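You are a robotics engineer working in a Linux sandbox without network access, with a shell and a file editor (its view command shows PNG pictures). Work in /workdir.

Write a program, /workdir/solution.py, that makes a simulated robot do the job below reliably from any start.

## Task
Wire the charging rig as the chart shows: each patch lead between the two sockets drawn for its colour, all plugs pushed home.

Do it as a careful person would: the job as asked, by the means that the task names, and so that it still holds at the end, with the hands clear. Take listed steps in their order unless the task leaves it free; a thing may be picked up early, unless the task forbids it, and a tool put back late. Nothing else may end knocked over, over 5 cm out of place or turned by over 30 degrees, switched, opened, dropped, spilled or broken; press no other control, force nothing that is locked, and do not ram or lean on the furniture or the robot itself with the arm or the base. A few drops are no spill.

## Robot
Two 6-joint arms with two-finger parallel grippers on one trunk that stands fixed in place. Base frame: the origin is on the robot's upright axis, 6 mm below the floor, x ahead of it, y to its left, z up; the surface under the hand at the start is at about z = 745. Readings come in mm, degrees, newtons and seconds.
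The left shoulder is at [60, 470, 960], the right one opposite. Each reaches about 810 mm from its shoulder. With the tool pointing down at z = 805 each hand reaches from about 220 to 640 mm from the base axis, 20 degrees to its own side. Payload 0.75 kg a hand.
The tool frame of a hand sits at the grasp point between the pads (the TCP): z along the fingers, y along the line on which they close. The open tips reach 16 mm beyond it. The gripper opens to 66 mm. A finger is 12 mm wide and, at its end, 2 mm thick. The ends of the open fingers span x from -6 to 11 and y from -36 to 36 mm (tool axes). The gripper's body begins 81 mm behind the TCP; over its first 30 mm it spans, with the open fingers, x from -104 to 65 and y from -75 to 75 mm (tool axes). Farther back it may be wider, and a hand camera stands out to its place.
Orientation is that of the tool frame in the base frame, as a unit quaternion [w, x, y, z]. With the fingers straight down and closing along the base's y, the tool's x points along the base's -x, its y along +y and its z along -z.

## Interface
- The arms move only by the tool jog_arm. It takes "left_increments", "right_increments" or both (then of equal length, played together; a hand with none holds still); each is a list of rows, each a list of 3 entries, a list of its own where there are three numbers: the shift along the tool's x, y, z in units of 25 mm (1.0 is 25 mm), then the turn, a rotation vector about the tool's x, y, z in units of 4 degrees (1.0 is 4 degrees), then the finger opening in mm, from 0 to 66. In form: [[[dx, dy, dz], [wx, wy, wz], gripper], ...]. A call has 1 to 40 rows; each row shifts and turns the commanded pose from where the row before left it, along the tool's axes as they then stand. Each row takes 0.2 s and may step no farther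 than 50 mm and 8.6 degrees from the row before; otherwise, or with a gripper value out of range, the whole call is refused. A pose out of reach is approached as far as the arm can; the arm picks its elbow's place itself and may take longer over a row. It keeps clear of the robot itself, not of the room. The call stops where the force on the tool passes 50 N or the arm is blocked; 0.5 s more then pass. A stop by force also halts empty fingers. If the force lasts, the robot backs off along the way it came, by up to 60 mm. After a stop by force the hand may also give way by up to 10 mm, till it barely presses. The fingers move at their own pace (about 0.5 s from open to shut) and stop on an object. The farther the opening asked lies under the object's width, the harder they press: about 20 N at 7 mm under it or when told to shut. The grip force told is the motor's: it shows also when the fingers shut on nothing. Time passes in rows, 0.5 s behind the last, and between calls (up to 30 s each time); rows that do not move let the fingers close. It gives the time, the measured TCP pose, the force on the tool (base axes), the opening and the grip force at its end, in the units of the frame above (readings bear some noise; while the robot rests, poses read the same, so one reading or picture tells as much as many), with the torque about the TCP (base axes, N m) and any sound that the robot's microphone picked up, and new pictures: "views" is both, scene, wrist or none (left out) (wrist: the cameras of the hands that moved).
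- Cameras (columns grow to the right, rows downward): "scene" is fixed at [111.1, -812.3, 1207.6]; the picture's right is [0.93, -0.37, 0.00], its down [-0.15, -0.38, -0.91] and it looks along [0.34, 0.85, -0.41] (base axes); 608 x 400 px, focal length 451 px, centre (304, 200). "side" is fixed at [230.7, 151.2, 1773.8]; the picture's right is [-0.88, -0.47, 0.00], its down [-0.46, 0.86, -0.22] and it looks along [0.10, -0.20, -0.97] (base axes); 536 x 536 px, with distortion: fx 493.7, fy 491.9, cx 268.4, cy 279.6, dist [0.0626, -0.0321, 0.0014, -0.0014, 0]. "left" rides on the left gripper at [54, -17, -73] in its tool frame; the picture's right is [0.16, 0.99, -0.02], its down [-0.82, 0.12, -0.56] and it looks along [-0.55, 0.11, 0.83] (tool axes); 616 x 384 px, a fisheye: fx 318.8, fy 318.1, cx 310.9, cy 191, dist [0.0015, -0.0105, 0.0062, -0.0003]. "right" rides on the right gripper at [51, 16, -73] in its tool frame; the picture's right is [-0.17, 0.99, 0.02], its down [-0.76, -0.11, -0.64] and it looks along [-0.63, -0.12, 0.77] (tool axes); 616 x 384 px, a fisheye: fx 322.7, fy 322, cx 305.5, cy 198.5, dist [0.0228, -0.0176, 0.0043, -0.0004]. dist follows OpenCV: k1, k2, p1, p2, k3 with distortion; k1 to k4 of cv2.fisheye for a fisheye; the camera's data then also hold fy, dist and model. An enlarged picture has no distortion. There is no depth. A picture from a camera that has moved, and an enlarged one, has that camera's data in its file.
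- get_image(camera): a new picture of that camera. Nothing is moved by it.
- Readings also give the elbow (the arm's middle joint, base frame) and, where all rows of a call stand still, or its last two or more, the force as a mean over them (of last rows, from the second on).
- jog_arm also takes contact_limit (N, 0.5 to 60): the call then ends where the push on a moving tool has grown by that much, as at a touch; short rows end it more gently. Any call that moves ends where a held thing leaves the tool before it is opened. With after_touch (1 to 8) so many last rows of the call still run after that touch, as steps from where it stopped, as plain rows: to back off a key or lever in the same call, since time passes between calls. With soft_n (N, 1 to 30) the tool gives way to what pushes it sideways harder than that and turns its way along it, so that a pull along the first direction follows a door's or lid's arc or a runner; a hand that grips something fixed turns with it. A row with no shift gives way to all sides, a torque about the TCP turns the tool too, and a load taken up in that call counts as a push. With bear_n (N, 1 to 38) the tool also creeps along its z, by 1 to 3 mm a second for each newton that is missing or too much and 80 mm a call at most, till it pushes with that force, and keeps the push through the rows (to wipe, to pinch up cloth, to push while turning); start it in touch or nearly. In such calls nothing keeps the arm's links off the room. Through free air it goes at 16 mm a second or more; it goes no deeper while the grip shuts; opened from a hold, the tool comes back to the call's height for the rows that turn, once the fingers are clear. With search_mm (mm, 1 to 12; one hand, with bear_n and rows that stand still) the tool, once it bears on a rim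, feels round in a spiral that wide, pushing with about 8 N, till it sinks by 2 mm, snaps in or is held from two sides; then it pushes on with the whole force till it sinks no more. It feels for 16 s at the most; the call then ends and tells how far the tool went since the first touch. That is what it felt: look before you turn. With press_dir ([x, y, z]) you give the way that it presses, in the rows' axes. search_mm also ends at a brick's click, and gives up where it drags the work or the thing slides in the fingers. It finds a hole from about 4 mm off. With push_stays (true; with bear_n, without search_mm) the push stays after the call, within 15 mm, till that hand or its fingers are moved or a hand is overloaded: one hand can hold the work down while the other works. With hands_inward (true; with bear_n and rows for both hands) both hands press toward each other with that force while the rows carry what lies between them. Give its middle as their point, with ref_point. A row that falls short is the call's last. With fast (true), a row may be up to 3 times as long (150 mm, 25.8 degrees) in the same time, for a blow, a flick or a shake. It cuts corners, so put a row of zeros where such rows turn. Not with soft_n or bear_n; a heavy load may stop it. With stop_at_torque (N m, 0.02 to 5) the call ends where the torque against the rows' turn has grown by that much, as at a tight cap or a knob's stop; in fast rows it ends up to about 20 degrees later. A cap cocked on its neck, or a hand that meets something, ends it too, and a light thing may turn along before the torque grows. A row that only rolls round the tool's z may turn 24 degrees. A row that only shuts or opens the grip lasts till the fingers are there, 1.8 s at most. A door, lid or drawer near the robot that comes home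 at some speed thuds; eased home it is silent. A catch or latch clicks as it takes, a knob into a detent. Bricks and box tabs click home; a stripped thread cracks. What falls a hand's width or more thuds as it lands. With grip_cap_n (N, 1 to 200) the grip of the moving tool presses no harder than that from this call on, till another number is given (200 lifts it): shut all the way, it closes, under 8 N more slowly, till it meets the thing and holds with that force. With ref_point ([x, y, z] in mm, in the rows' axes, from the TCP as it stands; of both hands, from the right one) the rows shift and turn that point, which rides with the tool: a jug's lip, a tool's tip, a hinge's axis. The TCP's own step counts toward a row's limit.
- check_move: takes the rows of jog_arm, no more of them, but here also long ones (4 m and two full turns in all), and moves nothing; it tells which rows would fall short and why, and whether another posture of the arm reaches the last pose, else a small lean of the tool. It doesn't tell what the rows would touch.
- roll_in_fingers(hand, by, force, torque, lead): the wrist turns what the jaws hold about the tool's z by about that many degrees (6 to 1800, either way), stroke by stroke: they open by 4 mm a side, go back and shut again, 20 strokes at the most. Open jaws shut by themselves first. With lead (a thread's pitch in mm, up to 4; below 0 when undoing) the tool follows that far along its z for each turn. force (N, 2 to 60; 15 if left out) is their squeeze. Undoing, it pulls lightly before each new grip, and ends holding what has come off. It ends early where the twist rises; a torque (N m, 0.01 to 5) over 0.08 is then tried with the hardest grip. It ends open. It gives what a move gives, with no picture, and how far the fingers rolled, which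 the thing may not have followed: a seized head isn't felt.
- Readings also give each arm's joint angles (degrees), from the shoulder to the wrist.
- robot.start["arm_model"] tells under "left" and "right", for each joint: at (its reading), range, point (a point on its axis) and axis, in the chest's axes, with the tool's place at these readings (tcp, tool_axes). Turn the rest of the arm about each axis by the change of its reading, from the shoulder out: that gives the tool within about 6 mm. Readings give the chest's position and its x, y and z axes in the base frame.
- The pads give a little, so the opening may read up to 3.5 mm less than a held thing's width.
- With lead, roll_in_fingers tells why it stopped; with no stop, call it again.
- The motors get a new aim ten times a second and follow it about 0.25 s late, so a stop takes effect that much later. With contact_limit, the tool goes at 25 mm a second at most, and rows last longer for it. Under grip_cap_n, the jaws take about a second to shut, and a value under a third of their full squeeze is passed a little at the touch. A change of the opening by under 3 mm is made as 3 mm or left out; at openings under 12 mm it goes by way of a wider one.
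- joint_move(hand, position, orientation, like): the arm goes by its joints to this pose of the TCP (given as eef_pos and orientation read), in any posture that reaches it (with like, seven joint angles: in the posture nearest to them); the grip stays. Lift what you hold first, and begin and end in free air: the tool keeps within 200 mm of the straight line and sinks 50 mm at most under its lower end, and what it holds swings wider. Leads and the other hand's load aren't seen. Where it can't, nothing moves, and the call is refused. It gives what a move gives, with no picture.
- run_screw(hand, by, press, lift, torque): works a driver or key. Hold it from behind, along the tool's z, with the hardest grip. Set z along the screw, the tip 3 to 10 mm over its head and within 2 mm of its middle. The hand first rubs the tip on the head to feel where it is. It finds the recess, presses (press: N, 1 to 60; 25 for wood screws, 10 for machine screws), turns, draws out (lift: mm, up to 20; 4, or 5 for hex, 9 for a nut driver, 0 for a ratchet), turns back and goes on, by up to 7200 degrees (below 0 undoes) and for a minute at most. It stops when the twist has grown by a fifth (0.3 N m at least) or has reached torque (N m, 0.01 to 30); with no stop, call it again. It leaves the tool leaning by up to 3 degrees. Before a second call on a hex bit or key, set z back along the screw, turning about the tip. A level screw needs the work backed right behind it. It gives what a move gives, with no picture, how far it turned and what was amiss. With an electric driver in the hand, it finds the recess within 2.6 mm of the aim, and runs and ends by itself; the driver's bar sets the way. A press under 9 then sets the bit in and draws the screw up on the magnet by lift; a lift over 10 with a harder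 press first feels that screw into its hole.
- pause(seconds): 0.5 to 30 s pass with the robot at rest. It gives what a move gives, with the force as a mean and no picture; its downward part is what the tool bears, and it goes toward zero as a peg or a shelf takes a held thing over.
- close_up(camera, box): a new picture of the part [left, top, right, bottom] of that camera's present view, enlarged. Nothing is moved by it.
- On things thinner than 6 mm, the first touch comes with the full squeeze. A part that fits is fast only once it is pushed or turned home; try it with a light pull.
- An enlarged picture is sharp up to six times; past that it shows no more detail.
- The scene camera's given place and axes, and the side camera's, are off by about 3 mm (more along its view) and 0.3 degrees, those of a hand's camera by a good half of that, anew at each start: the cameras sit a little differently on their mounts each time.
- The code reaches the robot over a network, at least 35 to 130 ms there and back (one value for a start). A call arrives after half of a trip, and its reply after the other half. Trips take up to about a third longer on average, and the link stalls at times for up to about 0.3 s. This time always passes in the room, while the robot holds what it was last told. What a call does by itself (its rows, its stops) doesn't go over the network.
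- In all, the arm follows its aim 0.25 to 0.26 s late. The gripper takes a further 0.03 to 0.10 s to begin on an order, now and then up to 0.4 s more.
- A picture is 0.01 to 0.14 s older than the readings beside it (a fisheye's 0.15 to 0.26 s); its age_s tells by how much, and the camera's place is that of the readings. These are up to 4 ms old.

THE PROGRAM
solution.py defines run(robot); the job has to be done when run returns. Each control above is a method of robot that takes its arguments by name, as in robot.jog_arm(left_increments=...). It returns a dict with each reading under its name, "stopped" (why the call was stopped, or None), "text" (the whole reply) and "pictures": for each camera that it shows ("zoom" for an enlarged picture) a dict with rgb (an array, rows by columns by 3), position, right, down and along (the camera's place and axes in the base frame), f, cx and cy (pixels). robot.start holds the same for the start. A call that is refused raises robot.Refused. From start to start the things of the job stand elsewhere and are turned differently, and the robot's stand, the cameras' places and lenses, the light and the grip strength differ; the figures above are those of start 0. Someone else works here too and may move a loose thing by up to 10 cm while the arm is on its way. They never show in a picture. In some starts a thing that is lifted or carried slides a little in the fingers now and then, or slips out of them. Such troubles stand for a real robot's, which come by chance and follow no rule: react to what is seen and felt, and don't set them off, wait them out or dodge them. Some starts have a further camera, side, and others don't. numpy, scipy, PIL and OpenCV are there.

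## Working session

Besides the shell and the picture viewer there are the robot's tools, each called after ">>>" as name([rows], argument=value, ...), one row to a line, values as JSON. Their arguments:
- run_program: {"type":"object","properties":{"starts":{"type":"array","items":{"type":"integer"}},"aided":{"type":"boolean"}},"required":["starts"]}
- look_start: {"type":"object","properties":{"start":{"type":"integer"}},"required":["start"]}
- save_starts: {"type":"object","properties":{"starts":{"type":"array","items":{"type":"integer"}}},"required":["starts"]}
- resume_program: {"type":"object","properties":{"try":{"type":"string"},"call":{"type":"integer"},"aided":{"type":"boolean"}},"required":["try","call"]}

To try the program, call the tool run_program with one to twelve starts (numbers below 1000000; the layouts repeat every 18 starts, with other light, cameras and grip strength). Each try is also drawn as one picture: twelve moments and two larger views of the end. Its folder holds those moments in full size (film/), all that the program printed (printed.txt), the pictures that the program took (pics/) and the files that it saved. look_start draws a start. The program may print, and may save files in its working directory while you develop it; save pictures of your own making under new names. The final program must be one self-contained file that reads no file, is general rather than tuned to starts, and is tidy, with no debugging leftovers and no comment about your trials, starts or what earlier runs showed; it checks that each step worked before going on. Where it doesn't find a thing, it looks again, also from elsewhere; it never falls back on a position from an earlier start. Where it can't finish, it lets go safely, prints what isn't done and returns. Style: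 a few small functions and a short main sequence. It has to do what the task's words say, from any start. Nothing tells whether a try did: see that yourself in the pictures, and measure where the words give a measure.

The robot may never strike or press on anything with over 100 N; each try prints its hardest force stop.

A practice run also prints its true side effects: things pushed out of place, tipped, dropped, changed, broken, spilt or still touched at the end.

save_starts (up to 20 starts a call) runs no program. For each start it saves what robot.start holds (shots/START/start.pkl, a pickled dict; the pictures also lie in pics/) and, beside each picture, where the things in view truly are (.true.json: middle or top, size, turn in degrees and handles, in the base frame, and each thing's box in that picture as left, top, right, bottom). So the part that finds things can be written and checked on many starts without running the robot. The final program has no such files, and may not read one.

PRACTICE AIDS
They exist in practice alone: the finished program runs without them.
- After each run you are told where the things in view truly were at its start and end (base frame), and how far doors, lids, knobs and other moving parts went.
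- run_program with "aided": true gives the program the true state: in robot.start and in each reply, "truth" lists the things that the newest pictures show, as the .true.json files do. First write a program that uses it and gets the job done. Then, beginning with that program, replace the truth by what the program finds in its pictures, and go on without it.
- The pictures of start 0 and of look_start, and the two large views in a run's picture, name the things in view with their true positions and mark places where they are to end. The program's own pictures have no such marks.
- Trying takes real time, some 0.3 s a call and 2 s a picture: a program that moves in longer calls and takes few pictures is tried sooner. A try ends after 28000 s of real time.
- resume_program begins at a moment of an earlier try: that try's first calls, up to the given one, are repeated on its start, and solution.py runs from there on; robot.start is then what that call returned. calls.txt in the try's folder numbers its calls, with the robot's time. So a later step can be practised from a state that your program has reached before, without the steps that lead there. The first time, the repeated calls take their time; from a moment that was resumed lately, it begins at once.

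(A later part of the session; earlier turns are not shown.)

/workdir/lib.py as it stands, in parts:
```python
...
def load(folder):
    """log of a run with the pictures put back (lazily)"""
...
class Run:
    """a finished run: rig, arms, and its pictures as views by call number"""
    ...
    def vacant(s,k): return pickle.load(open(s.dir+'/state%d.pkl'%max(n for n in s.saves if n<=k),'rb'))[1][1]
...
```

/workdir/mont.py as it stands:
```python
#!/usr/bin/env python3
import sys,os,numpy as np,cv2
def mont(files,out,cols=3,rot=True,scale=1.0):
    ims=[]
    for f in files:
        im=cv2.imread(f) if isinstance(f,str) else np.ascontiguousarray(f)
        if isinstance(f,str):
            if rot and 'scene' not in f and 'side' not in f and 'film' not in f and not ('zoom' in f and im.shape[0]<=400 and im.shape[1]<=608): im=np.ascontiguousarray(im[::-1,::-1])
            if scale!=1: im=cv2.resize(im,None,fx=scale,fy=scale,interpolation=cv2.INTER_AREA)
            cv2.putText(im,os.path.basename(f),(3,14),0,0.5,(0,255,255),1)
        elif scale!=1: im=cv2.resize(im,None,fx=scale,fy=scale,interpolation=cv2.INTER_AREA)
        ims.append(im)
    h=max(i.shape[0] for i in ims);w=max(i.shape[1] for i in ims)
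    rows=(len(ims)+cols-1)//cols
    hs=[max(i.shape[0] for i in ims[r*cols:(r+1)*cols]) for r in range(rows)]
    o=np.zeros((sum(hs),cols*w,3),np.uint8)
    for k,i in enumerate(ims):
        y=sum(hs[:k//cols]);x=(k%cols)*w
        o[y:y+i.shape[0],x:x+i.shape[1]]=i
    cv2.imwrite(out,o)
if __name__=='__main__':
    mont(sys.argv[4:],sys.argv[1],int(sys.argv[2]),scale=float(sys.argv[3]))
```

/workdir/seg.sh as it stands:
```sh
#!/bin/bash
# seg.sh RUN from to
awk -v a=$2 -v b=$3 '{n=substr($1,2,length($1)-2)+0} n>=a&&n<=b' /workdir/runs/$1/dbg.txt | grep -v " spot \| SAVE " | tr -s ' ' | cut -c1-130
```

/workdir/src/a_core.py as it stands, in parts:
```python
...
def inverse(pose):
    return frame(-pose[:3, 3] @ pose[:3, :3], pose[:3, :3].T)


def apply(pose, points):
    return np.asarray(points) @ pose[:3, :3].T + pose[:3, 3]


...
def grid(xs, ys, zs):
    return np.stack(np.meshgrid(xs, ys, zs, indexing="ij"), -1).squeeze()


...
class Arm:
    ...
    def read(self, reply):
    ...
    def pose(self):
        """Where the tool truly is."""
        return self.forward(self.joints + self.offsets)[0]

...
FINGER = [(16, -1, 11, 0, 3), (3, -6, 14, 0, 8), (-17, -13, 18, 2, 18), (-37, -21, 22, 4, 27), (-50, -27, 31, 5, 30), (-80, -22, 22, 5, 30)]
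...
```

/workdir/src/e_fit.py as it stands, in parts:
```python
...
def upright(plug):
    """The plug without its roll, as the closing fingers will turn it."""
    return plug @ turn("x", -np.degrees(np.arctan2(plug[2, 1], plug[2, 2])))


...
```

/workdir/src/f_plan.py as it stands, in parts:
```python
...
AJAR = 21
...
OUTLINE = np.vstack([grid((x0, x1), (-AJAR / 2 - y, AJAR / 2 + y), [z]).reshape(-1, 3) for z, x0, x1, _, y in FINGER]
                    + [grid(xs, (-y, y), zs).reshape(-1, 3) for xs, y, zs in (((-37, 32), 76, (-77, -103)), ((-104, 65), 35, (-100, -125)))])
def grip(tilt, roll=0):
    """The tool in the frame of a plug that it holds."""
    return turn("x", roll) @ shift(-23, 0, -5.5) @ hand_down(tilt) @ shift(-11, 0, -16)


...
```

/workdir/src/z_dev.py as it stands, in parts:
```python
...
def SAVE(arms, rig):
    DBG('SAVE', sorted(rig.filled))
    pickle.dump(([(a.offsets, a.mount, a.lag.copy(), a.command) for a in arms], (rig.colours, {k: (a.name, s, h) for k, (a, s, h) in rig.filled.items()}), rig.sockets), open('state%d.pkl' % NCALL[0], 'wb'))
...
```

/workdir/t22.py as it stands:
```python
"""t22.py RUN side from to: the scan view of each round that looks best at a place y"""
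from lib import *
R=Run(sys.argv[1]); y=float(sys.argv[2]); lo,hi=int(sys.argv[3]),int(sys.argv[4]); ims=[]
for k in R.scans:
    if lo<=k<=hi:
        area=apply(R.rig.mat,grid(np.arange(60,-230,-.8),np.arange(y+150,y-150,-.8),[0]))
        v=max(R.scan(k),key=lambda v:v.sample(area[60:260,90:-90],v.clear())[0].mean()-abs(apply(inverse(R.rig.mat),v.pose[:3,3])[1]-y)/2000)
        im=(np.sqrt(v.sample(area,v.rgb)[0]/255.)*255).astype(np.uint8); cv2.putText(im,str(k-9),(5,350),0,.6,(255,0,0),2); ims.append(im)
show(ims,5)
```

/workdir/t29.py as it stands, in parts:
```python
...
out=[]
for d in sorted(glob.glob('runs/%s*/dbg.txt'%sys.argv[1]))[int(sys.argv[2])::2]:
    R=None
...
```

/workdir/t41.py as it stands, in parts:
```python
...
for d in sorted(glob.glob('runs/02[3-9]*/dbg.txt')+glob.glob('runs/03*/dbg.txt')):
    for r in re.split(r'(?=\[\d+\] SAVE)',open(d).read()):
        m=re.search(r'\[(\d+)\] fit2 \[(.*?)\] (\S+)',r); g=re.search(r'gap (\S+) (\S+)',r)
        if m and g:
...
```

```bash
cd /workdir && ./seg.sh 029_start206 493 640; echo; ./seg.sh 029_start211 499 600
```

```text
[493] home [-0.7 0.8 0.6 -1.1 -1. -0.2] 0.48
[502] costs 4:0.82 2:0.89 1:3.20 4:4.20 1:6.57
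[508] fit1 [-27.2 315.9 0.9 1.2 0.5 19.9] 0.35 [-11.5 -3.1 0.9 1.3 0.1 -15.1] False 2.03
[508] JOB yellow 4 left True [-27.2 315.9 0.9 -0.1 0.3 19.9] 26.00
[510] fit2 [-27.3 315.3 0.2 0.4 -1.1 19. ] 0.40
[516] STOP stopped in row 4 (left hand): the force on the tool passed its limit at 50 N (the readings are from after the stop); th
[516] TROUBLE a move was cut short
[528] costs 2:1.00 4:2.81 1:6.27 4:7.27 1:8.81
[534] fit1 [-110.9 131.2 0.1 1.6 -0.9 -63.3] 0.39 [2.3 0.6 0.1 1.7 0.1 1.7] False 0.61
[534] JOB red 2 left True [-110.9 131.2 0.1 0. 0. -63.3] 26.00
[536] fit2 [-110.6 131.1 1.6 -0.8 -1.6 -63.4] 0.34
[543] down [-0.16 -5.91 -1.87] [ 0.4 -0.5 8.1] 10 [0. 0. 0.]
[544] gap 11.20 1.02
[544] approach 0.00 21.41
[547] hand [ 2.9 2.2 -2. 0.7 1.3 0.5] 0.47 11.20
[552] aimed [-16.8 -1.1 0.7 -0. -0.4 0. ] [-6.4 4.2 2.3]
[553] probe [-11.1 0.5 -1. 0. 0.2 0.2] [-12.5 7.5 3.5]
[554] push 14 [-6.3 1.4 0.2 -0.1 -0.4 -0.2] [-6.8 1. -5.6] 11.20 
[555] push 18 [-2.6 1.4 0.2 -0.2 -0.4 0.1] [-12.5 2. -4.1] 11.20 
[556] push 22 [ 0.5 0.9 -0.5 0.1 0.1 0.1] [-21.1 3.2 -1.8] 11.20 snap
[557] push 25 [ 1.1 1.1 -1.1 -0.1 0.2 0.3] [-28.1 5.9 1. ] 11.20 
[562] home [-1.7 0.4 0.2 -0. -0.7 0.3] 0.46
[571] costs 4:2.76 1:6.53 4:6.53 1:8.76
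[577] fit1 [-26.4 315.9 -0.8 -0.5 -1. 18.7] 0.39 [-2.8 -1. -0.8 -0.6 -0.9 3.7] False 4.52
[577] JOB yellow 4 left True [-26.4 315.9 -0.8 0.1 -0.9 18.7] 26.00
[579] fit2 [-26.6 315.8 -0. -0.2 -1.5 18.7] 0.38
[586] STOP stopped in row 4 (left hand): the force on the tool passed its limit at 50 N (the readings are from after the stop); th
[586] TROUBLE a move was cut short
[598] costs 4:1.33 1:3.20 4:3.20 1:7.33
[604] fit1 [-26.5 316. 0.1 0.2 -1.6 18.5] 0.39 [-4. -1.6 0.1 -0.1 -1.6 -1.5] False 8.53
[604] JOB yellow 4 left False [-26.5 316. 0.1 0.3 -1.6 18.5] 99
[604] NOTE pinch left [-46.7 0.6 16.2 -0. 1.6 -2.9] True
[613] down [-2.71 -3.72 -0.62] [ 7.5 -1.5 0.2] 5 [-2.09 13.84 0. ]
[614] gap 2.40 1.02
[614] approach 14.00 0.00
[615] rest at [-70. 61. 0. 0. 0. 0.] 1 140.15
[629] costs 4:2.20 1:2.30 1:8.20 4:8.30
[635] fit1 [-67.3 50. 0.9 0.2 -0.7 -20.1] 0.45 [ 1.5 1.3 0.9 0.4 -0.6 -0.1] False 0
[635] JOB yellow 4 left True [-67.3 50. 0.9 -0.1 -0.6 -20.1] 26.00
[637] fit2 [-67.5 49.8 1.2 0.5 0.4 -20.5] 0.44

[499] home [-0.1 0.1 -0.1 -0.5 -0.5 -0.2] 0.45
[508] costs 10:1.20 9:1.91
[514] fit1 [ -31.3 -330.9 -4.4 5.7 -9.8 -40. ] 0.42 [ 0.2 0.4 -4.4 8.2 -7.5 -5.1] False 0.33
[514] JOB blue 10 right True [ -31.3 -330.9 -4.4 -2.5 -6.8 -40.6] 32.00
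[516] fit2 [ -34.1 -331.3 1.7 -0.3 -1.2 -40.6] 0.33
[524] STOP stopped in row 6 (right hand): the force on the tool passed its limit at 51 N (the readings are from after the stop); t
[525] STOP stopped in row 5 (right hand): the force on the tool passed its limit at 51 N (the readings are from after the stop); t
[526] STOP stopped in row 5 (right hand): the force on the tool passed its limit at 50 N (the readings are from after the stop); t
[527] STOP stopped in row 5 (right hand): the force on the tool passed its limit at 50 N (the readings are from after the stop); t
[527] down [-4.12 6.23 32.14] [-8. -3.9 10.9] 10 [0. 0. 0.]
[527] TROUBLE something is in the fingers' way
[539] costs 10:1.45 9:1.45
[545] fit1 [ -30.6 -331.5 -0.9 7. -4.2 -40.9] 0.35 [-1.2 2.4 -0.9 7.9 -1.5 -1. ] False 4.35
[545] JOB blue 10 right True [ -30.6 -331.5 -0.9 -0.5 -1.4 -41.1] 40.00
[547] fit2 [ -31.9 -332. 1.1 -0.2 -0.1 -41.8] 0.37
[552] STOP stopped in row 5 (right hand): the force on the tool passed its limit at 50 N (the readings are from after the stop); t
[552] TROUBLE a move was cut short
[564] costs 9:1.57 10:1.82
[570] fit1 [ -14.4 -133.9 0.3 -0.1 -0.2 19. ] 0.29 [-4.6 0.9 0.3 -0.1 -0.2 -1. ] True 17.01
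[570] JOB green 9 right False [ -14.4 -133.9 0.3 0. -0.2 19. ] 99
[570] NOTE pinch right [-44.2 -0. 12.4 0.3 -14.8 2.4] True
[577] down [0.49 0.5 1.01] [-6.6 -7.9 2.1] 0 [ -2.33 -13.8 0. ]
[578] gap 2.20 0.96
[578] approach 14.00 39.00
[579] rest at [ -50. -184.7 0. 0. 0. 0. ] 1 31.91
[593] costs 10:0.14 9:0.53
[599] fit1 [ -52.9 -270.7 0.3 5.8 -6. -44.5] 0.36 [-2.2 -0.1 0.3 7.5 -3.3 0.4] False 0.09
[599] JOB blue 10 right True [ -52.9 -270.7 0.3 -1.3 -3.1 -44.8] 26.00
```

```bash
cd /workdir && cat > t42.py <<'E'
from lib import *
R=Run(sys.argv[1]); lo,hi=int(sys.argv[2]),int(sys.argv[3]); F=R.vacant(lo); print(sorted(F))
for k in range(lo,hi+1):
    n,kw,r=R.log[k]
    for arm in R.arms:
        if arm.name+'_increments' in kw:
            arm.read(r); p=inverse(R.rig.mat)@arm.pose
            j=min(F,key=lambda j:np.linalg.norm(R.rig.sockets[j][:3,3]-arm.pose[:3,3]))
            o=apply(p,OUTLINE); o=o[o[:,2]<112]
            print(k,'tip',apply(p,(5,0,16)).round(0),'F',arm.force.round(0),'xmax %.0f'%o[:,0].max(),'sock',j,apply(inverse(arm.pose)@R.rig.sockets[j],grid((-38,-30,-15,0),[0],[0])).round().astype(int).tolist(),'STOP' if r['stopped'] else '')
E
python t42.py 029_start206 509 517;  python t42.py 029_start211 515 528; python t42.py 029_start211 546 553; python t22.py 029_start206 280 490 570; cp tmp/m.png tmp/m1.png;  python t22.py 029_start211 -280 500 545; python -c "
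import cv2,numpy as np
a,b=cv2.imread('tmp/m1.png'),cv2.imread('tmp/m.png'); cv2.imwrite('tmp/m.png',np.hstack([a[:,:750],b[:,:750]]))"
```

```text
[0, 3, 5, 6, 7, 8, 9, 10, 11]
509 tip [-64. 305.  46.] F [ 8. -4. -3.] xmax -50 sock 0 [[-14, -9, 33], [-20, -12, 36], [-33, -17, 42], [-46, -22, 48]] 
511 tip [-51. 329.  22.] F [-0. -0.  4.] xmax -39 sock 0 [[-7, -27, 2], [-13, -30, 6], [-26, -35, 12], [-39, -39, 19]] 
512 tip [-49. 329.  16.] F [ 1. -1.  4.] xmax -38 sock 0 [[-8, -27, -3], [-15, -29, 1], [-27, -34, 7], [-40, -39, 14]] 
513 tip [-48. 324.  14.] F [-19.  15.  12.] xmax -35 sock 0 [[-9, -22, -6], [-16, -25, -2], [-28, -30, 4], [-41, -35, 10]] 
514 tip [-48. 323.  14.] F [-22.  19.  16.] xmax -34 sock 0 [[-9, -21, -6], [-16, -24, -3], [-28, -29, 4], [-41, -34, 10]] 
515 tip [-48. 323.  13.] F [-28.  25.  20.] xmax -34 sock 0 [[-9, -21, -6], [-16, -23, -3], [-28, -29, 4], [-41, -34, 10]] 
516 tip [-49. 326.  13.] F [-9.  4.  7.] xmax -34 sock 0 [[-9, -23, -7], [-16, -26, -3], [-28, -32, 3], [-41, -37, 9]] STOP
517 tip [-48. 325.  14.] F [-19.  13.   7.] xmax -34 sock 0 [[-8, -22, -6], [-15, -25, -3], [-27, -31, 3], [-40, -36, 10]] 
[0, 1, 2, 3, 4, 5, 6, 7, 8, 11]
515 tip [ -58. -305.   42.] F [-4. -6.  2.] xmax -44 sock 11 [[-3, 14, 28], [-8, 20, 32], [-17, 29, 40], [-25, 39, 47]] 
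517 tip [ -47. -313.   32.] F [-8. -6. 14.] xmax -29 sock 11 [[2, 13, 12], [-3, 18, 16], [-12, 28, 22], [-22, 38, 29]] 
518 tip [ -46. -312.   31.] F [-11.  -4.  26.] xmax -29 sock 11 [[1, 12, 12], [-4, 17, 15], [-13, 27, 22], [-22, 37, 28]] 
519 tip [ -46. -312.   31.] F [-14.  -5.  31.] xmax -29 sock 11 [[1, 12, 11], [-4, 17, 15], [-13, 27, 21], [-22, 37, 28]] 
520 tip [ -46. -312.   30.] F [-15.  -6.  34.] xmax -29 sock 11 [[1, 12, 11], [-4, 17, 14], [-13, 27, 21], [-22, 37, 28]] 
521 tip [ -46. -312.   30.] F [-18.  -6.  39.] xmax -29 sock 11 [[1, 12, 10], [-4, 17, 14], [-13, 27, 20], [-23, 37, 27]] 
522 tip [ -46. -311.   30.] F [-24. -12.  40.] xmax -28 sock 11 [[1, 12, 10], [-4, 17, 14], [-13, 27, 20], [-23, 37, 27]] 
523 tip [ -46. -311.   29.] F [-21.  -6.  42.] xmax -28 sock 11 [[1, 12, 10], [-4, 17, 13], [-13, 27, 20], [-23, 37, 27]] 
524 tip [ -46. -312.   32.] F [-8. -3. 10.] xmax -29 sock 11 [[2, 13, 12], [-3, 18, 15], [-12, 28, 22], [-21, 37, 29]] STOP
525 tip [ -46. -312.   32.] F [-7. -4.  9.] xmax -29 sock 11 [[2, 12, 12], [-3, 18, 16], [-12, 28, 22], [-21, 37, 29]] STOP
526 tip [ -46. -312.   32.] F [-6. -3. 10.] xmax -29 sock 11 [[2, 12, 12], [-3, 18, 16], [-12, 28, 22], [-21, 37, 29]] STOP
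527 tip [ -46. -312.   31.] F [-8. -4. 11.] xmax -29 sock 11 [[2, 12, 12], [-3, 18, 15], [-12, 28, 22], [-21, 38, 28]] STOP
528 tip [ -46. -311.   32.] F [-10.  -4.  12.] xmax -29 sock 11 [[2, 12, 13], [-3, 17, 16], [-12, 27, 23], [-21, 37, 30]] 
[0, 1, 2, 3, 4, 5, 6, 7, 8, 11]
546 tip [ -55. -306.   50.] F [-5. -6.  1.] xmax -43 sock 11 [[6, 13, 33], [1, 19, 37], [-7, 28, 44], [-15, 38, 52]] 
548 tip [ -44. -312.   34.] F [-12.  -8.  19.] xmax -31 sock 11 [[5, 11, 13], [0, 16, 17], [-8, 26, 24], [-16, 36, 32]] 
549 tip [ -44. -313.   33.] F [-15.  -4.  30.] xmax -31 sock 11 [[4, 11, 11], [0, 16, 15], [-9, 26, 23], [-17, 36, 30]] 
550 tip [ -43. -312.   32.] F [-26. -17.  36.] xmax -30 sock 11 [[4, 11, 10], [-1, 16, 15], [-9, 26, 22], [-17, 36, 30]] 
551 tip [ -43. -312.   32.] F [-23. -12.  38.] xmax -31 sock 11 [[4, 11, 11], [-1, 16, 15], [-9, 26, 22], [-17, 37, 30]] 
552 tip [ -44. -313.   34.] F [-8. -3. 11.] xmax -31 sock 11 [[5, 12, 13], [1, 17, 17], [-7, 27, 24], [-15, 37, 32]] STOP
553 tip [ -45. -312.   35.] F [-11.  -5.  13.] xmax -32 sock 11 [[5, 12, 14], [1, 17, 18], [-7, 27, 25], [-15, 37, 33]] 
```

View /workdir/tmp/m.png

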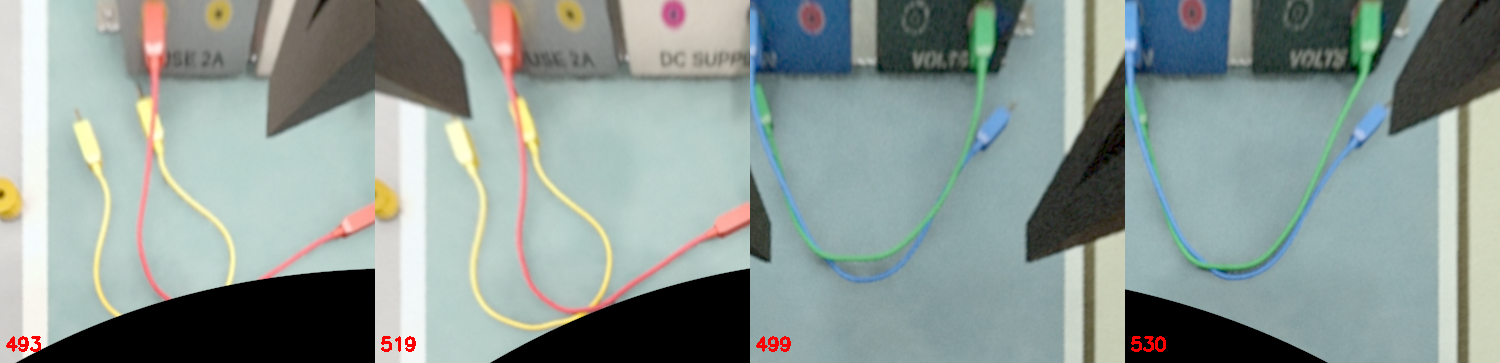

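```bash
cd /workdir && cat > t43.py <<'E'
import glob,re,numpy as np,sys,pickle
allf=[]
for d in sorted(glob.glob('runs/%s*/'%sys.argv[1])):
    log=pickle.load(open(d+'log.pkl','rb')); txt=open(d+'dbg.txt').read()
    tags={int(a):b for a,b in re.findall(r'\[(\d+)\] (\w+)',txt)[::-1]}
    out=[]; last=None
    for k,(n,kw,r) in enumerate(log):
        if n=='jog_arm' and tags.get(k) not in('push','probe','down','gap') and not(last=='push' and k-lk<=2):
            for a in('left','right'):
                if a+'_increments' in kw:
                    f=np.linalg.norm(r[a+'_ft_force']); allf.append(f)
                    if f>19: out.append('%d(%s+%d):%.0f'%(k,last,k-lk,f))
        if k in tags: last,lk=tags[k],k
    print(d.split('start')[1],*out)
print(np.percentile(allf,[50,90,95,99,99.5]))
E
python t43.py 029
```

```text
200/ 545(fit2+6):23 546(fit2+7):23 572(fit2+5):25 573(fit2+6):24
201/
202/
203/
204/ 701(rest+1):19 702(rest+2):25
206/ 513(fit2+3):27 514(fit2+4):33 515(fit2+5):43 517(STOP+1):24 518(STOP+2):24 582(fit2+3):26 583(fit2+4):32 584(fit2+5):41 585(fit2+6):45
207/
209/
210/ 449(fit2+3):23 451(fit2+5):19 455(fit2+9):22 456(fit2+10):22 480(fit2+3):22 481(fit2+4):22 485(fit2+8):19 487(fit2+10):23
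211/ 518(fit2+2):28 519(fit2+3):34 520(fit2+4):38 521(fit2+5):43 522(fit2+6):48 523(fit2+7):47 548(fit2+1):24 549(fit2+2):34 550(fit2+3):47 551(fit2+4):46
214/
215/
[ 7.02424373 11.88444357 13.8775358  17.06671328 22.43429078]
```

```bash
cd /workdir && ./seg.sh 029_start200 522 720 | grep -v "push\|probe\|aimed"; echo; ./seg.sh 029_start202 366 420| grep -v "push\|probe\|aimed"; python t22.py 029_start200 200 500 760
```

```text
[522] home [-0.4 -0.3 -0.3 1. 0.3 0.1] 0.47
[531] costs 4:0.20 1:3.34 4:3.34 1:6.20
[537] fit1 [-40.3 332.4 1.5 -0.3 -1.8 26.9] 0.47 [-3.1 0.3 1.5 -0.6 -1.7 6.9] False 0.18
[537] JOB yellow 4 left True [-40.3 332.4 1.5 0.4 -1.6 26.9] 26.00
[539] fit2 [-40.5 332.4 1.3 0.1 -0.8 26.9] 0.43
[547] down [-0.27 -2.58 3.98] [-7.6 0.7 19.8] 10 [0. 0. 0.]
[547] TROUBLE something is in the fingers' way
[559] costs 4:0.60 1:3.24 4:3.24 1:6.60
[565] fit1 [-39.6 332.8 -0.1 -1. -0.8 28.3] 0.47 [-2.4 0.4 -0.1 -1.2 -0.5 -1.7] False 0.44
[565] JOB yellow 4 left True [-39.6 332.8 -0.1 0.1 -0.5 28.3] 26.00
[567] fit2 [-40.1 332.7 0.7 -0.8 0.1 28.1] 0.46
[574] down [-0.11 -2.53 5. ] [-10.7 3.7 21.3] 10 [0. 0. 0.]
[574] TROUBLE something is in the fingers' way
[586] costs 4:1.00 1:3.20 4:3.20 1:7.00
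[592] fit1 [-39.5 333.1 1.2 -0.6 -3.8 28.6] 0.47 [-2.4 1.2 1.2 -1.2 -3.6 8.7] False 4.24
[592] JOB yellow 4 left False [-39.5 333.1 1.2 0.9 -3.4 28.7] 99
[592] NOTE pinch left [ -60.6 -0.6 12.5 -5. 0.6 -166. ] True
[601] down [-2.02 1.24 1.59] [ 5.6 1. 17.2] 10 [0. 0. 0.]
[602] gap 2.40 1.00
[602] approach 0.00 0.00
[603] rest at [-50. 60.5 0. 0. 0. 0. ] 1 137.39
[617] costs 4:0.20 1:0.31 4:3.31 1:6.20
[623] fit1 [-64.6 87.4 -0.9 9.1 -3.4 -19. ] 0.42 [ 1.8 1.1 -0.9 9.5 -1.7 1. ] False 3.65
[623] JOB yellow 4 left True [-64.6 87.4 -0.9 -0.3 -1.8 -19.2] 26.00
[625] fit2 [-64.7 87.6 1.7 16.3 -3.1 -19.1] 0.42
[631] down [ 0.49 0.78 -1.03] [ 1.1 -1.3 5.4] 5 [0. 0. 0.]
[632] gap 13.30 1.00
[633] TROUBLE the fingers did not close on the plug alone
[645] costs 1:0.20 4:0.70 4:3.20 1:6.70
[651] fit1 [-150.3 305.2 -0.3 -0.6 -1.8 77.6] 0.39 [ 1.6 -0. -0.3 -1.5 -0.9 -2.3] False 4.52
[651] JOB yellow 1 left True [-150.3 305.2 -0.3 0.6 -0.8 77.7] 26.00
[653] fit2 [-150.5 305.3 0.8 0.2 -1.2 77.8] 0.40
[658] down [-1.16 0.41 -0.15] [ 0.8 -3.1 4. ] 0 [0. 0. 0.]
[659] gap 10.90 1.00
[659] approach 0.00 0.00
[662] hand [ 2.1 0.3 -1.3 -0. 1.2 0.2] 0.43 10.90
[674] home [-0.1 0.1 -0.3 -0.1 -0.3 0.2] 0.48
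[683] costs 4:0.40
[689] fit1 [-64.8 85.8 0.6 9.3 -6. -20.7] 0.40 [ 2.3 -1. 0.6 10.1 -4.3 -0.8] False 0
[689] JOB yellow 4 left True [-64.8 85.8 0.6 -0.8 -4.1 -21.1] 26.00
[691] fit2 [-64.8 86.8 4.6 22.9 -7.8 -19.6] 0.41
[696] down [ 0.46 -0.99 0.09] [-3.2 4.4 2.8] 0 [0. 0. 0.]
[697] gap 14.30 1.00
[698] TROUBLE the fingers did not close on the plug alone
[710] costs 4:1.11
[716] fit1 [-63.8 85.2 5.6 23.2 -14.9 -18.7] 0.44 [ 2.1 -2.2 5.6 24.8 -11.7 -4. ] False 0
[716] JOB yellow 4 left False [-63.8 85.2 5.6 -2. -10.3 -21.4] 99
[716] NOTE pinch left [-48.7 -1.9 13.5 -0.9 10.4 -9.7] True

[366] home [-0.9 -0.3 -0. 0.1 0.1 0.4] 0.46
[375] costs 10:0.30 0:2.09 4:2.35 1:3.29 2:3.75
[381] fit1 [ -53.4 -328.3 -0.2 0.9 -1.1 -51.5] 0.30 [-1.8 -1.6 -0.2 1.2 -0.6 -1.5] False 3.95
[381] JOB blue 10 right True [ -53.4 -328.3 -0.2 -0.3 -0.5 -51.5] 26.00
[383] fit2 [ -53. -328.5 -1.2 0.2 0.3 -51.3] 0.33
[392] down [0.63 2.51 7.37] [-7.3 -4.5 18.2] 10 [-3.93 -9.2 0. ]
[392] TROUBLE something is in the fingers' way
[404] costs 10:0.42 0:1.59 4:2.28 1:3.35 2:3.47
[410] fit1 [ -52. -326.1 -1.5 8. -7. -52.8] 0.36 [-0.5 0.6 -1.5 10. -2.4 2.1] False 0.09
[410] JOB blue 10 right True [ -52. -326.1 -1.5 -1.2 -2.4 -53.1] 26.00
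[412] fit2 [ -53.2 -326.6 -0.8 0. 0.1 -53.7] 0.37
[417] down [-3.2 0.61 -0.29] [-0.8 0.7 5.6] 0 [0. 0. 0.]
[418] gap 11.20 1.02
[418] approach 0.00 0.00
```

View /workdir/tmp/m.png

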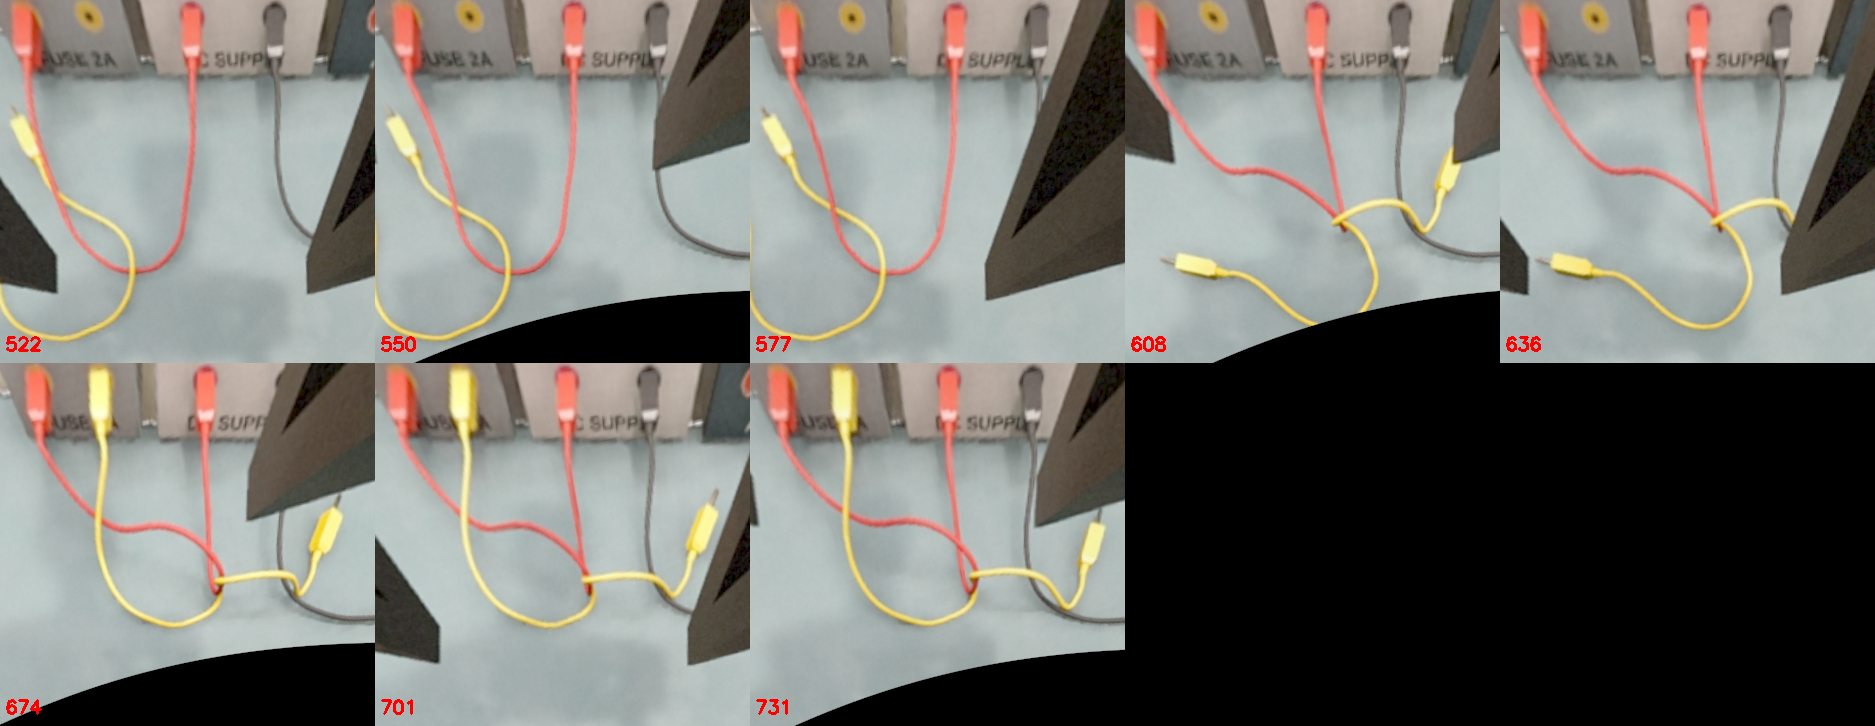

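```bash
cd /workdir && python t42.py 029_start200 540 547; python t42.py 029_start202 388 392; ./seg.sh 029_start210 429 500| grep -v "push\|probe\|aimed"; python t42.py 029_start210 447 457
```

```text
[0, 2, 3, 5, 6, 7, 8, 9, 10, 11]
540 tip [-60. 322.  22.] F [-3.  0.  3.] xmax -42 sock 0 [[-13, -27, 5], [-19, -30, 9], [-31, -37, 15], [-43, -44, 21]] 
541 tip [-58. 322.  16.] F [-5.  3.  5.] xmax -41 sock 0 [[-14, -26, -1], [-20, -29, 3], [-32, -36, 9], [-44, -43, 15]] 
542 tip [-57. 322.  15.] F [-1.  1.  5.] xmax -40 sock 0 [[-14, -25, -2], [-20, -29, 2], [-32, -35, 8], [-44, -42, 14]] 
543 tip [-59. 323.  14.] F [-2.  0.  2.] xmax -41 sock 0 [[-15, -26, -2], [-21, -30, 1], [-33, -37, 7], [-45, -44, 13]] 
544 tip [-58. 322.   7.] F [-3.  1.  8.] xmax -28 sock 0 [[-18, -26, -8], [-24, -30, -5], [-36, -37, 1], [-48, -43, 7]] 
545 tip [-55. 322.   4.] F [-13.   4.  18.] xmax -26 sock 0 [[-18, -24, -12], [-24, -28, -9], [-36, -35, -3], [-48, -41, 4]] 
546 tip [-54. 321.   3.] F [-12.   3.  19.] xmax -25 sock 0 [[-17, -23, -13], [-23, -27, -10], [-35, -34, -4], [-47, -41, 3]] 
547 tip [-55. 322.   2.] F [-8.  1. 20.] xmax -25 sock 0 [[-18, -25, -14], [-24, -28, -10], [-36, -35, -4], [-47, -42, 2]] 
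[3, 5, 6, 7, 8, 9, 11]
388 tip [ -65. -314.   11.] F [ 0. -3.  3.] xmax -34 sock 11 [[-15, 28, -5], [-20, 34, -2], [-28, 46, 2], [-36, 58, 6]] 
389 tip [ -64. -314.    8.] F [-8. -8. 10.] xmax -6 sock 11 [[-16, 26, -8], [-20, 33, -6], [-29, 44, -1], [-37, 56, 3]] 
390 tip [ -62. -314.    5.] F [-8. -2. 16.] xmax -5 sock 11 [[-16, 25, -11], [-20, 32, -9], [-28, 43, -4], [-37, 55, 0]] 
391 tip [ -62. -314.    4.] F [-6. -2. 17.] xmax -5 sock 11 [[-16, 25, -12], [-20, 31, -9], [-29, 43, -5], [-37, 55, -1]] 
392 tip [ -61. -314.    3.] F [-7. -4. 18.] xmax -5 sock 11 [[-16, 25, -12], [-21, 31, -10], [-29, 43, -5], [-37, 55, -1]] 
[429] home [-0.1 -0.1 -0.2 0.2 -0.3 -0.3] 0.46
[438] costs 11:0.31 1:1.32 6:1.65 7:1.78 9:3.20
[444] fit1 [ -22.6 -135.5 -1.3 -0.2 -0.9 1.1] 0.36 [-2.1 0.4 -1.3 -0.2 -0.9 1.1] False 4.28
[444] JOB green 11 right True [ -22.6 -135.5 -1.3 0. -0.9 1.1] 26.00
[446] fit2 [ -23.8 -138.7 0.9 -1.3 0.6 -4.5] 0.35
[457] down [-3.29 9.16 10.03] [-4.7 13. 20.1] 10 [-0.56 17.99 0. ]
[457] TROUBLE something is in the fingers' way
[469] costs 11:0.77 6:1.34 1:1.84 7:2.08 9:3.20
[475] fit1 [ -23.2 -138.2 -0.4 -0.3 -0.2 -4.3] 0.37 [-3.1 -1.2 -0.4 -0.3 -0.2 0.7] False 9.01
[475] JOB green 11 right True [ -23.2 -138.2 -0.4 -0. -0.2 -4.3] 26.00
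[477] fit2 [ -23.7 -138.2 0.8 -0.7 0.4 -4.1] 0.39
[488] down [-1.93 9.9 11.24] [-10.2 7. 14.9] 10 [-0.68 17.99 0. ]
[488] TROUBLE something is in the fingers' way
[500] costs 1:1.27 11:1.51 7:1.66 6:2.16 9:3.20
[0, 2, 3, 4, 5, 8, 10]
447 tip [ -42. -119.   21.] F [-2. -1.  3.] xmax -36 sock 8 [[-7, -23, 5], [-14, -23, 8], [-28, -22, 14], [-41, -20, 21]] 
448 tip [ -39. -117.   17.] F [-8. -6.  2.] xmax -33 sock 8 [[-6, -25, 0], [-13, -25, 3], [-27, -24, 9], [-40, -23, 16]] 
449 tip [ -46. -126.   17.] F [13. 18. -6.] xmax -40 sock 8 [[-11, -17, 2], [-19, -16, 6], [-32, -15, 12], [-45, -15, 19]] 
450 tip [ -45. -126.   17.] F [3. 9. 1.] xmax -39 sock 8 [[-11, -16, 2], [-18, -16, 5], [-31, -15, 12], [-45, -14, 19]] 
451 tip [ -45. -127.   16.] F [ 8. 18.  1.] xmax -39 sock 8 [[-11, -15, 1], [-19, -14, 5], [-32, -13, 11], [-45, -13, 18]] 
452 tip [ -46. -128.   16.] F [ 4. 12.  0.] xmax -39 sock 8 [[-12, -14, 1], [-19, -14, 5], [-32, -13, 11], [-46, -12, 18]] 
453 tip [ -45. -129.   15.] F [ 3. 15.  4.] xmax -39 sock 8 [[-12, -13, 0], [-19, -13, 4], [-32, -12, 10], [-46, -11, 17]] 
454 tip [ -43. -128.   13.] F [ 3. 16.  8.] xmax -37 sock 8 [[-11, -14, -2], [-18, -14, 1], [-32, -13, 8], [-45, -12, 15]] 
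455 tip [ -40. -127.   11.] F [-16.   5.  14.] xmax -34 sock 8 [[-9, -15, -6], [-17, -15, -2], [-30, -14, 5], [-44, -13, 11]] 
456 tip [ -41. -126.    9.] F [-7. 11. 18.] xmax -35 sock 8 [[-12, -16, -7], [-19, -15, -3], [-32, -14, 3], [-45, -13, 10]] 
457 tip [ -44. -128.    8.] F [-5. 13. 20.] xmax -38 sock 8 [[-13, -15, -6], [-20, -14, -3], [-34, -14, 4], [-47, -13, 10]] 
```

```bash
cd /workdir && rm -rf src_v3 && cp -r src src_v3 && cat > t44.py <<'E'
"""distance of the fingers from wired plugs' tails at each grip goal, with the outcome"""
from lib import *
import re
heights,*spans=np.transpose(FINGER[::-1])
def gapto(tool,sock,L):
    x,y,z=apply(inverse(tool)@sock,grid(np.arange(-L,0,2),[0],range(0,-41,-4))).reshape(-1,3).T
    f,b,_,w=(np.interp(z,heights,s) for s in spans)
    return np.max([z-16,f-x,x-b,np.abs(y)-AJAR/2-w],0).min()
rows=[]
for d in sorted(glob.glob('runs/%s*/dbg.txt'%sys.argv[1])):
    R=Run(d.split('/')[1])
    for r in re.split(r'(?=\[\d+\] SAVE)',open(d).read()):
        m=re.search(r'\[(\d+)\] fit2',r); j=re.search(r'JOB.*\] (\S+)',r)
        if not m: continue
        k=int(m.group(1)); plug=[f for f in R.fits if f[0]=='lying' and f[1]==k][0][3]; F=R.vacant(k)
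        if not F: continue
        tool=upright(plug)@grip(float(j.group(1)))
        g=[min(gapto(tool,R.rig.sockets[s],L) for s in F) for L in(32,40,46,52)]
        t=re.search('TROUBLE (.*)',r); dn=re.search(r'down (\[.*?\] \[.*?\])',r)
        if g[-1]<14: rows.append((g[2],d.split('start')[1][:3],k,np.round(g),re.sub(' +',' ',dn.group(1)) if dn else '',t.group(1) if t else ''))
for r in sorted(rows,key=lambda r:r[0]): print(*r[1:])
E
python t44.py 029
```

```text
211 547 [  1.  -5. -10. -14.]  a move was cut short
211 516 [  1.  -5. -10. -14.] [-4.12 6.23 32.14] [-8. -3.9 10.9] something is in the fingers' way
206 579 [  3.  -4.  -9. -13.]  a move was cut short
210 477 [  4.  -4.  -9. -14.] [-1.93 9.9 11.24] [-10.2 7. 14.9] something is in the fingers' way
210 446 [  4.  -4.  -9. -14.] [-3.29 9.16 10.03] [-4.7 13. 20.1] something is in the fingers' way
206 510 [  4.  -3.  -9. -13.]  a move was cut short
210 649 [  5.  -2.  -7. -12.] [ 1.39 -2.84 -1.28] [-8.4 -8.1 6.3] 
200 567 [ 9.  1. -4. -9.] [-0.11 -2.53 5. ] [-10.7 3.7 21.3] something is in the fingers' way
200 539 [10.  3. -2. -8.] [-0.27 -2.58 3.98] [-7.6 0.7 19.8] something is in the fingers' way
202 383 [ 9.  4. -1. -5.] [0.63 2.51 7.37] [-7.3 -4.5 18.2] something is in the fingers' way
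202 412 [ 9.  4. -0. -4.] [-3.2 0.61 -0.29] [-0.8 0.7 5.6] 
200 351 [13.  6.  0. -6.] [-0.68 1.74 0.62] [1. 2.5 6.8] 
206 677 [15.  7.  1. -5.] [-3. 1.79 -0.65] [-6. 2.2 6.4] 
211 268 [16.  8.  2. -3.] [-0.72 0.2 -0.38] [ 0.9 -0.7 3.7] 
211 229 [12.  8.  4.  1.] [-0.13 -1.35 0.22] [-5.6 1.4 4.6] 
210 313 [16. 10.  4.  0.] [ 0.75 -0.55 1.81] [-2.1 -2.2 10.4] 
214 435 [20. 13.  7.  4.] [ 0.42 0.82 -0.08] [-10.4 -5.1 7.5] 
203 386 [18. 11.  8.  3.] [-0.07 -0.95 0.34] [0.3 1.1 3.5] 
210 254 [18. 12.  8.  6.]  the hand cannot get at the plug
210 234 [18. 13.  9.  6.]  the hand cannot get at the plug
210 569 [21. 15.  9.  3.] [ 0.37 -0.09 -0.34] [ 2. -1. 8.3] 
209 388 [22. 15. 10.  6.] [-0.11 0.31 -0.86] [-5.7 6.9 4.6] 
209 188 [21. 15. 10.  5.] [-1.47 -0.18 -0.42] [-6.2 -0.9 3.9] 
215 523 [16. 12. 12. 12.] [-0.29 1.03 -0.06] [-7.9 -3.9 2.4] 
202 265 [18. 14. 13. 12.] [ 0.56 -1.05 -1.01] [-7. -7.3 3.7] 
200 236 [24. 17. 14. 11.] [0.29 1.28 1.19] [-4.2 -7.5 1.6] 
215 562 [26. 19. 14.  9.] [-0.58 0.35 -0.07] [-7.2 -5.2 2.2] 
209 429 [19. 17. 14. 12.] [-0.69 1.79 -0.33] [-6.5 6.7 3.2] 
207 351 [23. 21. 15. 10.] [-0.34 -1.11 -0.33] [-3.9 -7.4 4.7] 
200 460 [27. 21. 16. 11.] [-1.49 -0.38 0.5 ] [-5.9 5. 5.5] 
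207 652 [28. 22. 17. 11.] [ 1.24 1.39 -0.24] [-4.6 6.6 3.7] 
200 391 [25. 21. 17. 13.] [ 0.28 0.24 -0.37] [-4.6 6.1 3.4] 
207 574 [30. 23. 17. 12.] [-1.14 -1.75 0.6 ] [-5.1 2. 3.7] 
201 628 [27. 21. 17. 14.] [-0.13 -0.48 0.16] [-6.2 -4. 3.8] 
202 571 [32. 24. 18. 12.] [ 0.18 -0.72 -0.37] [ 5.1 -5.7 1.8] 
```

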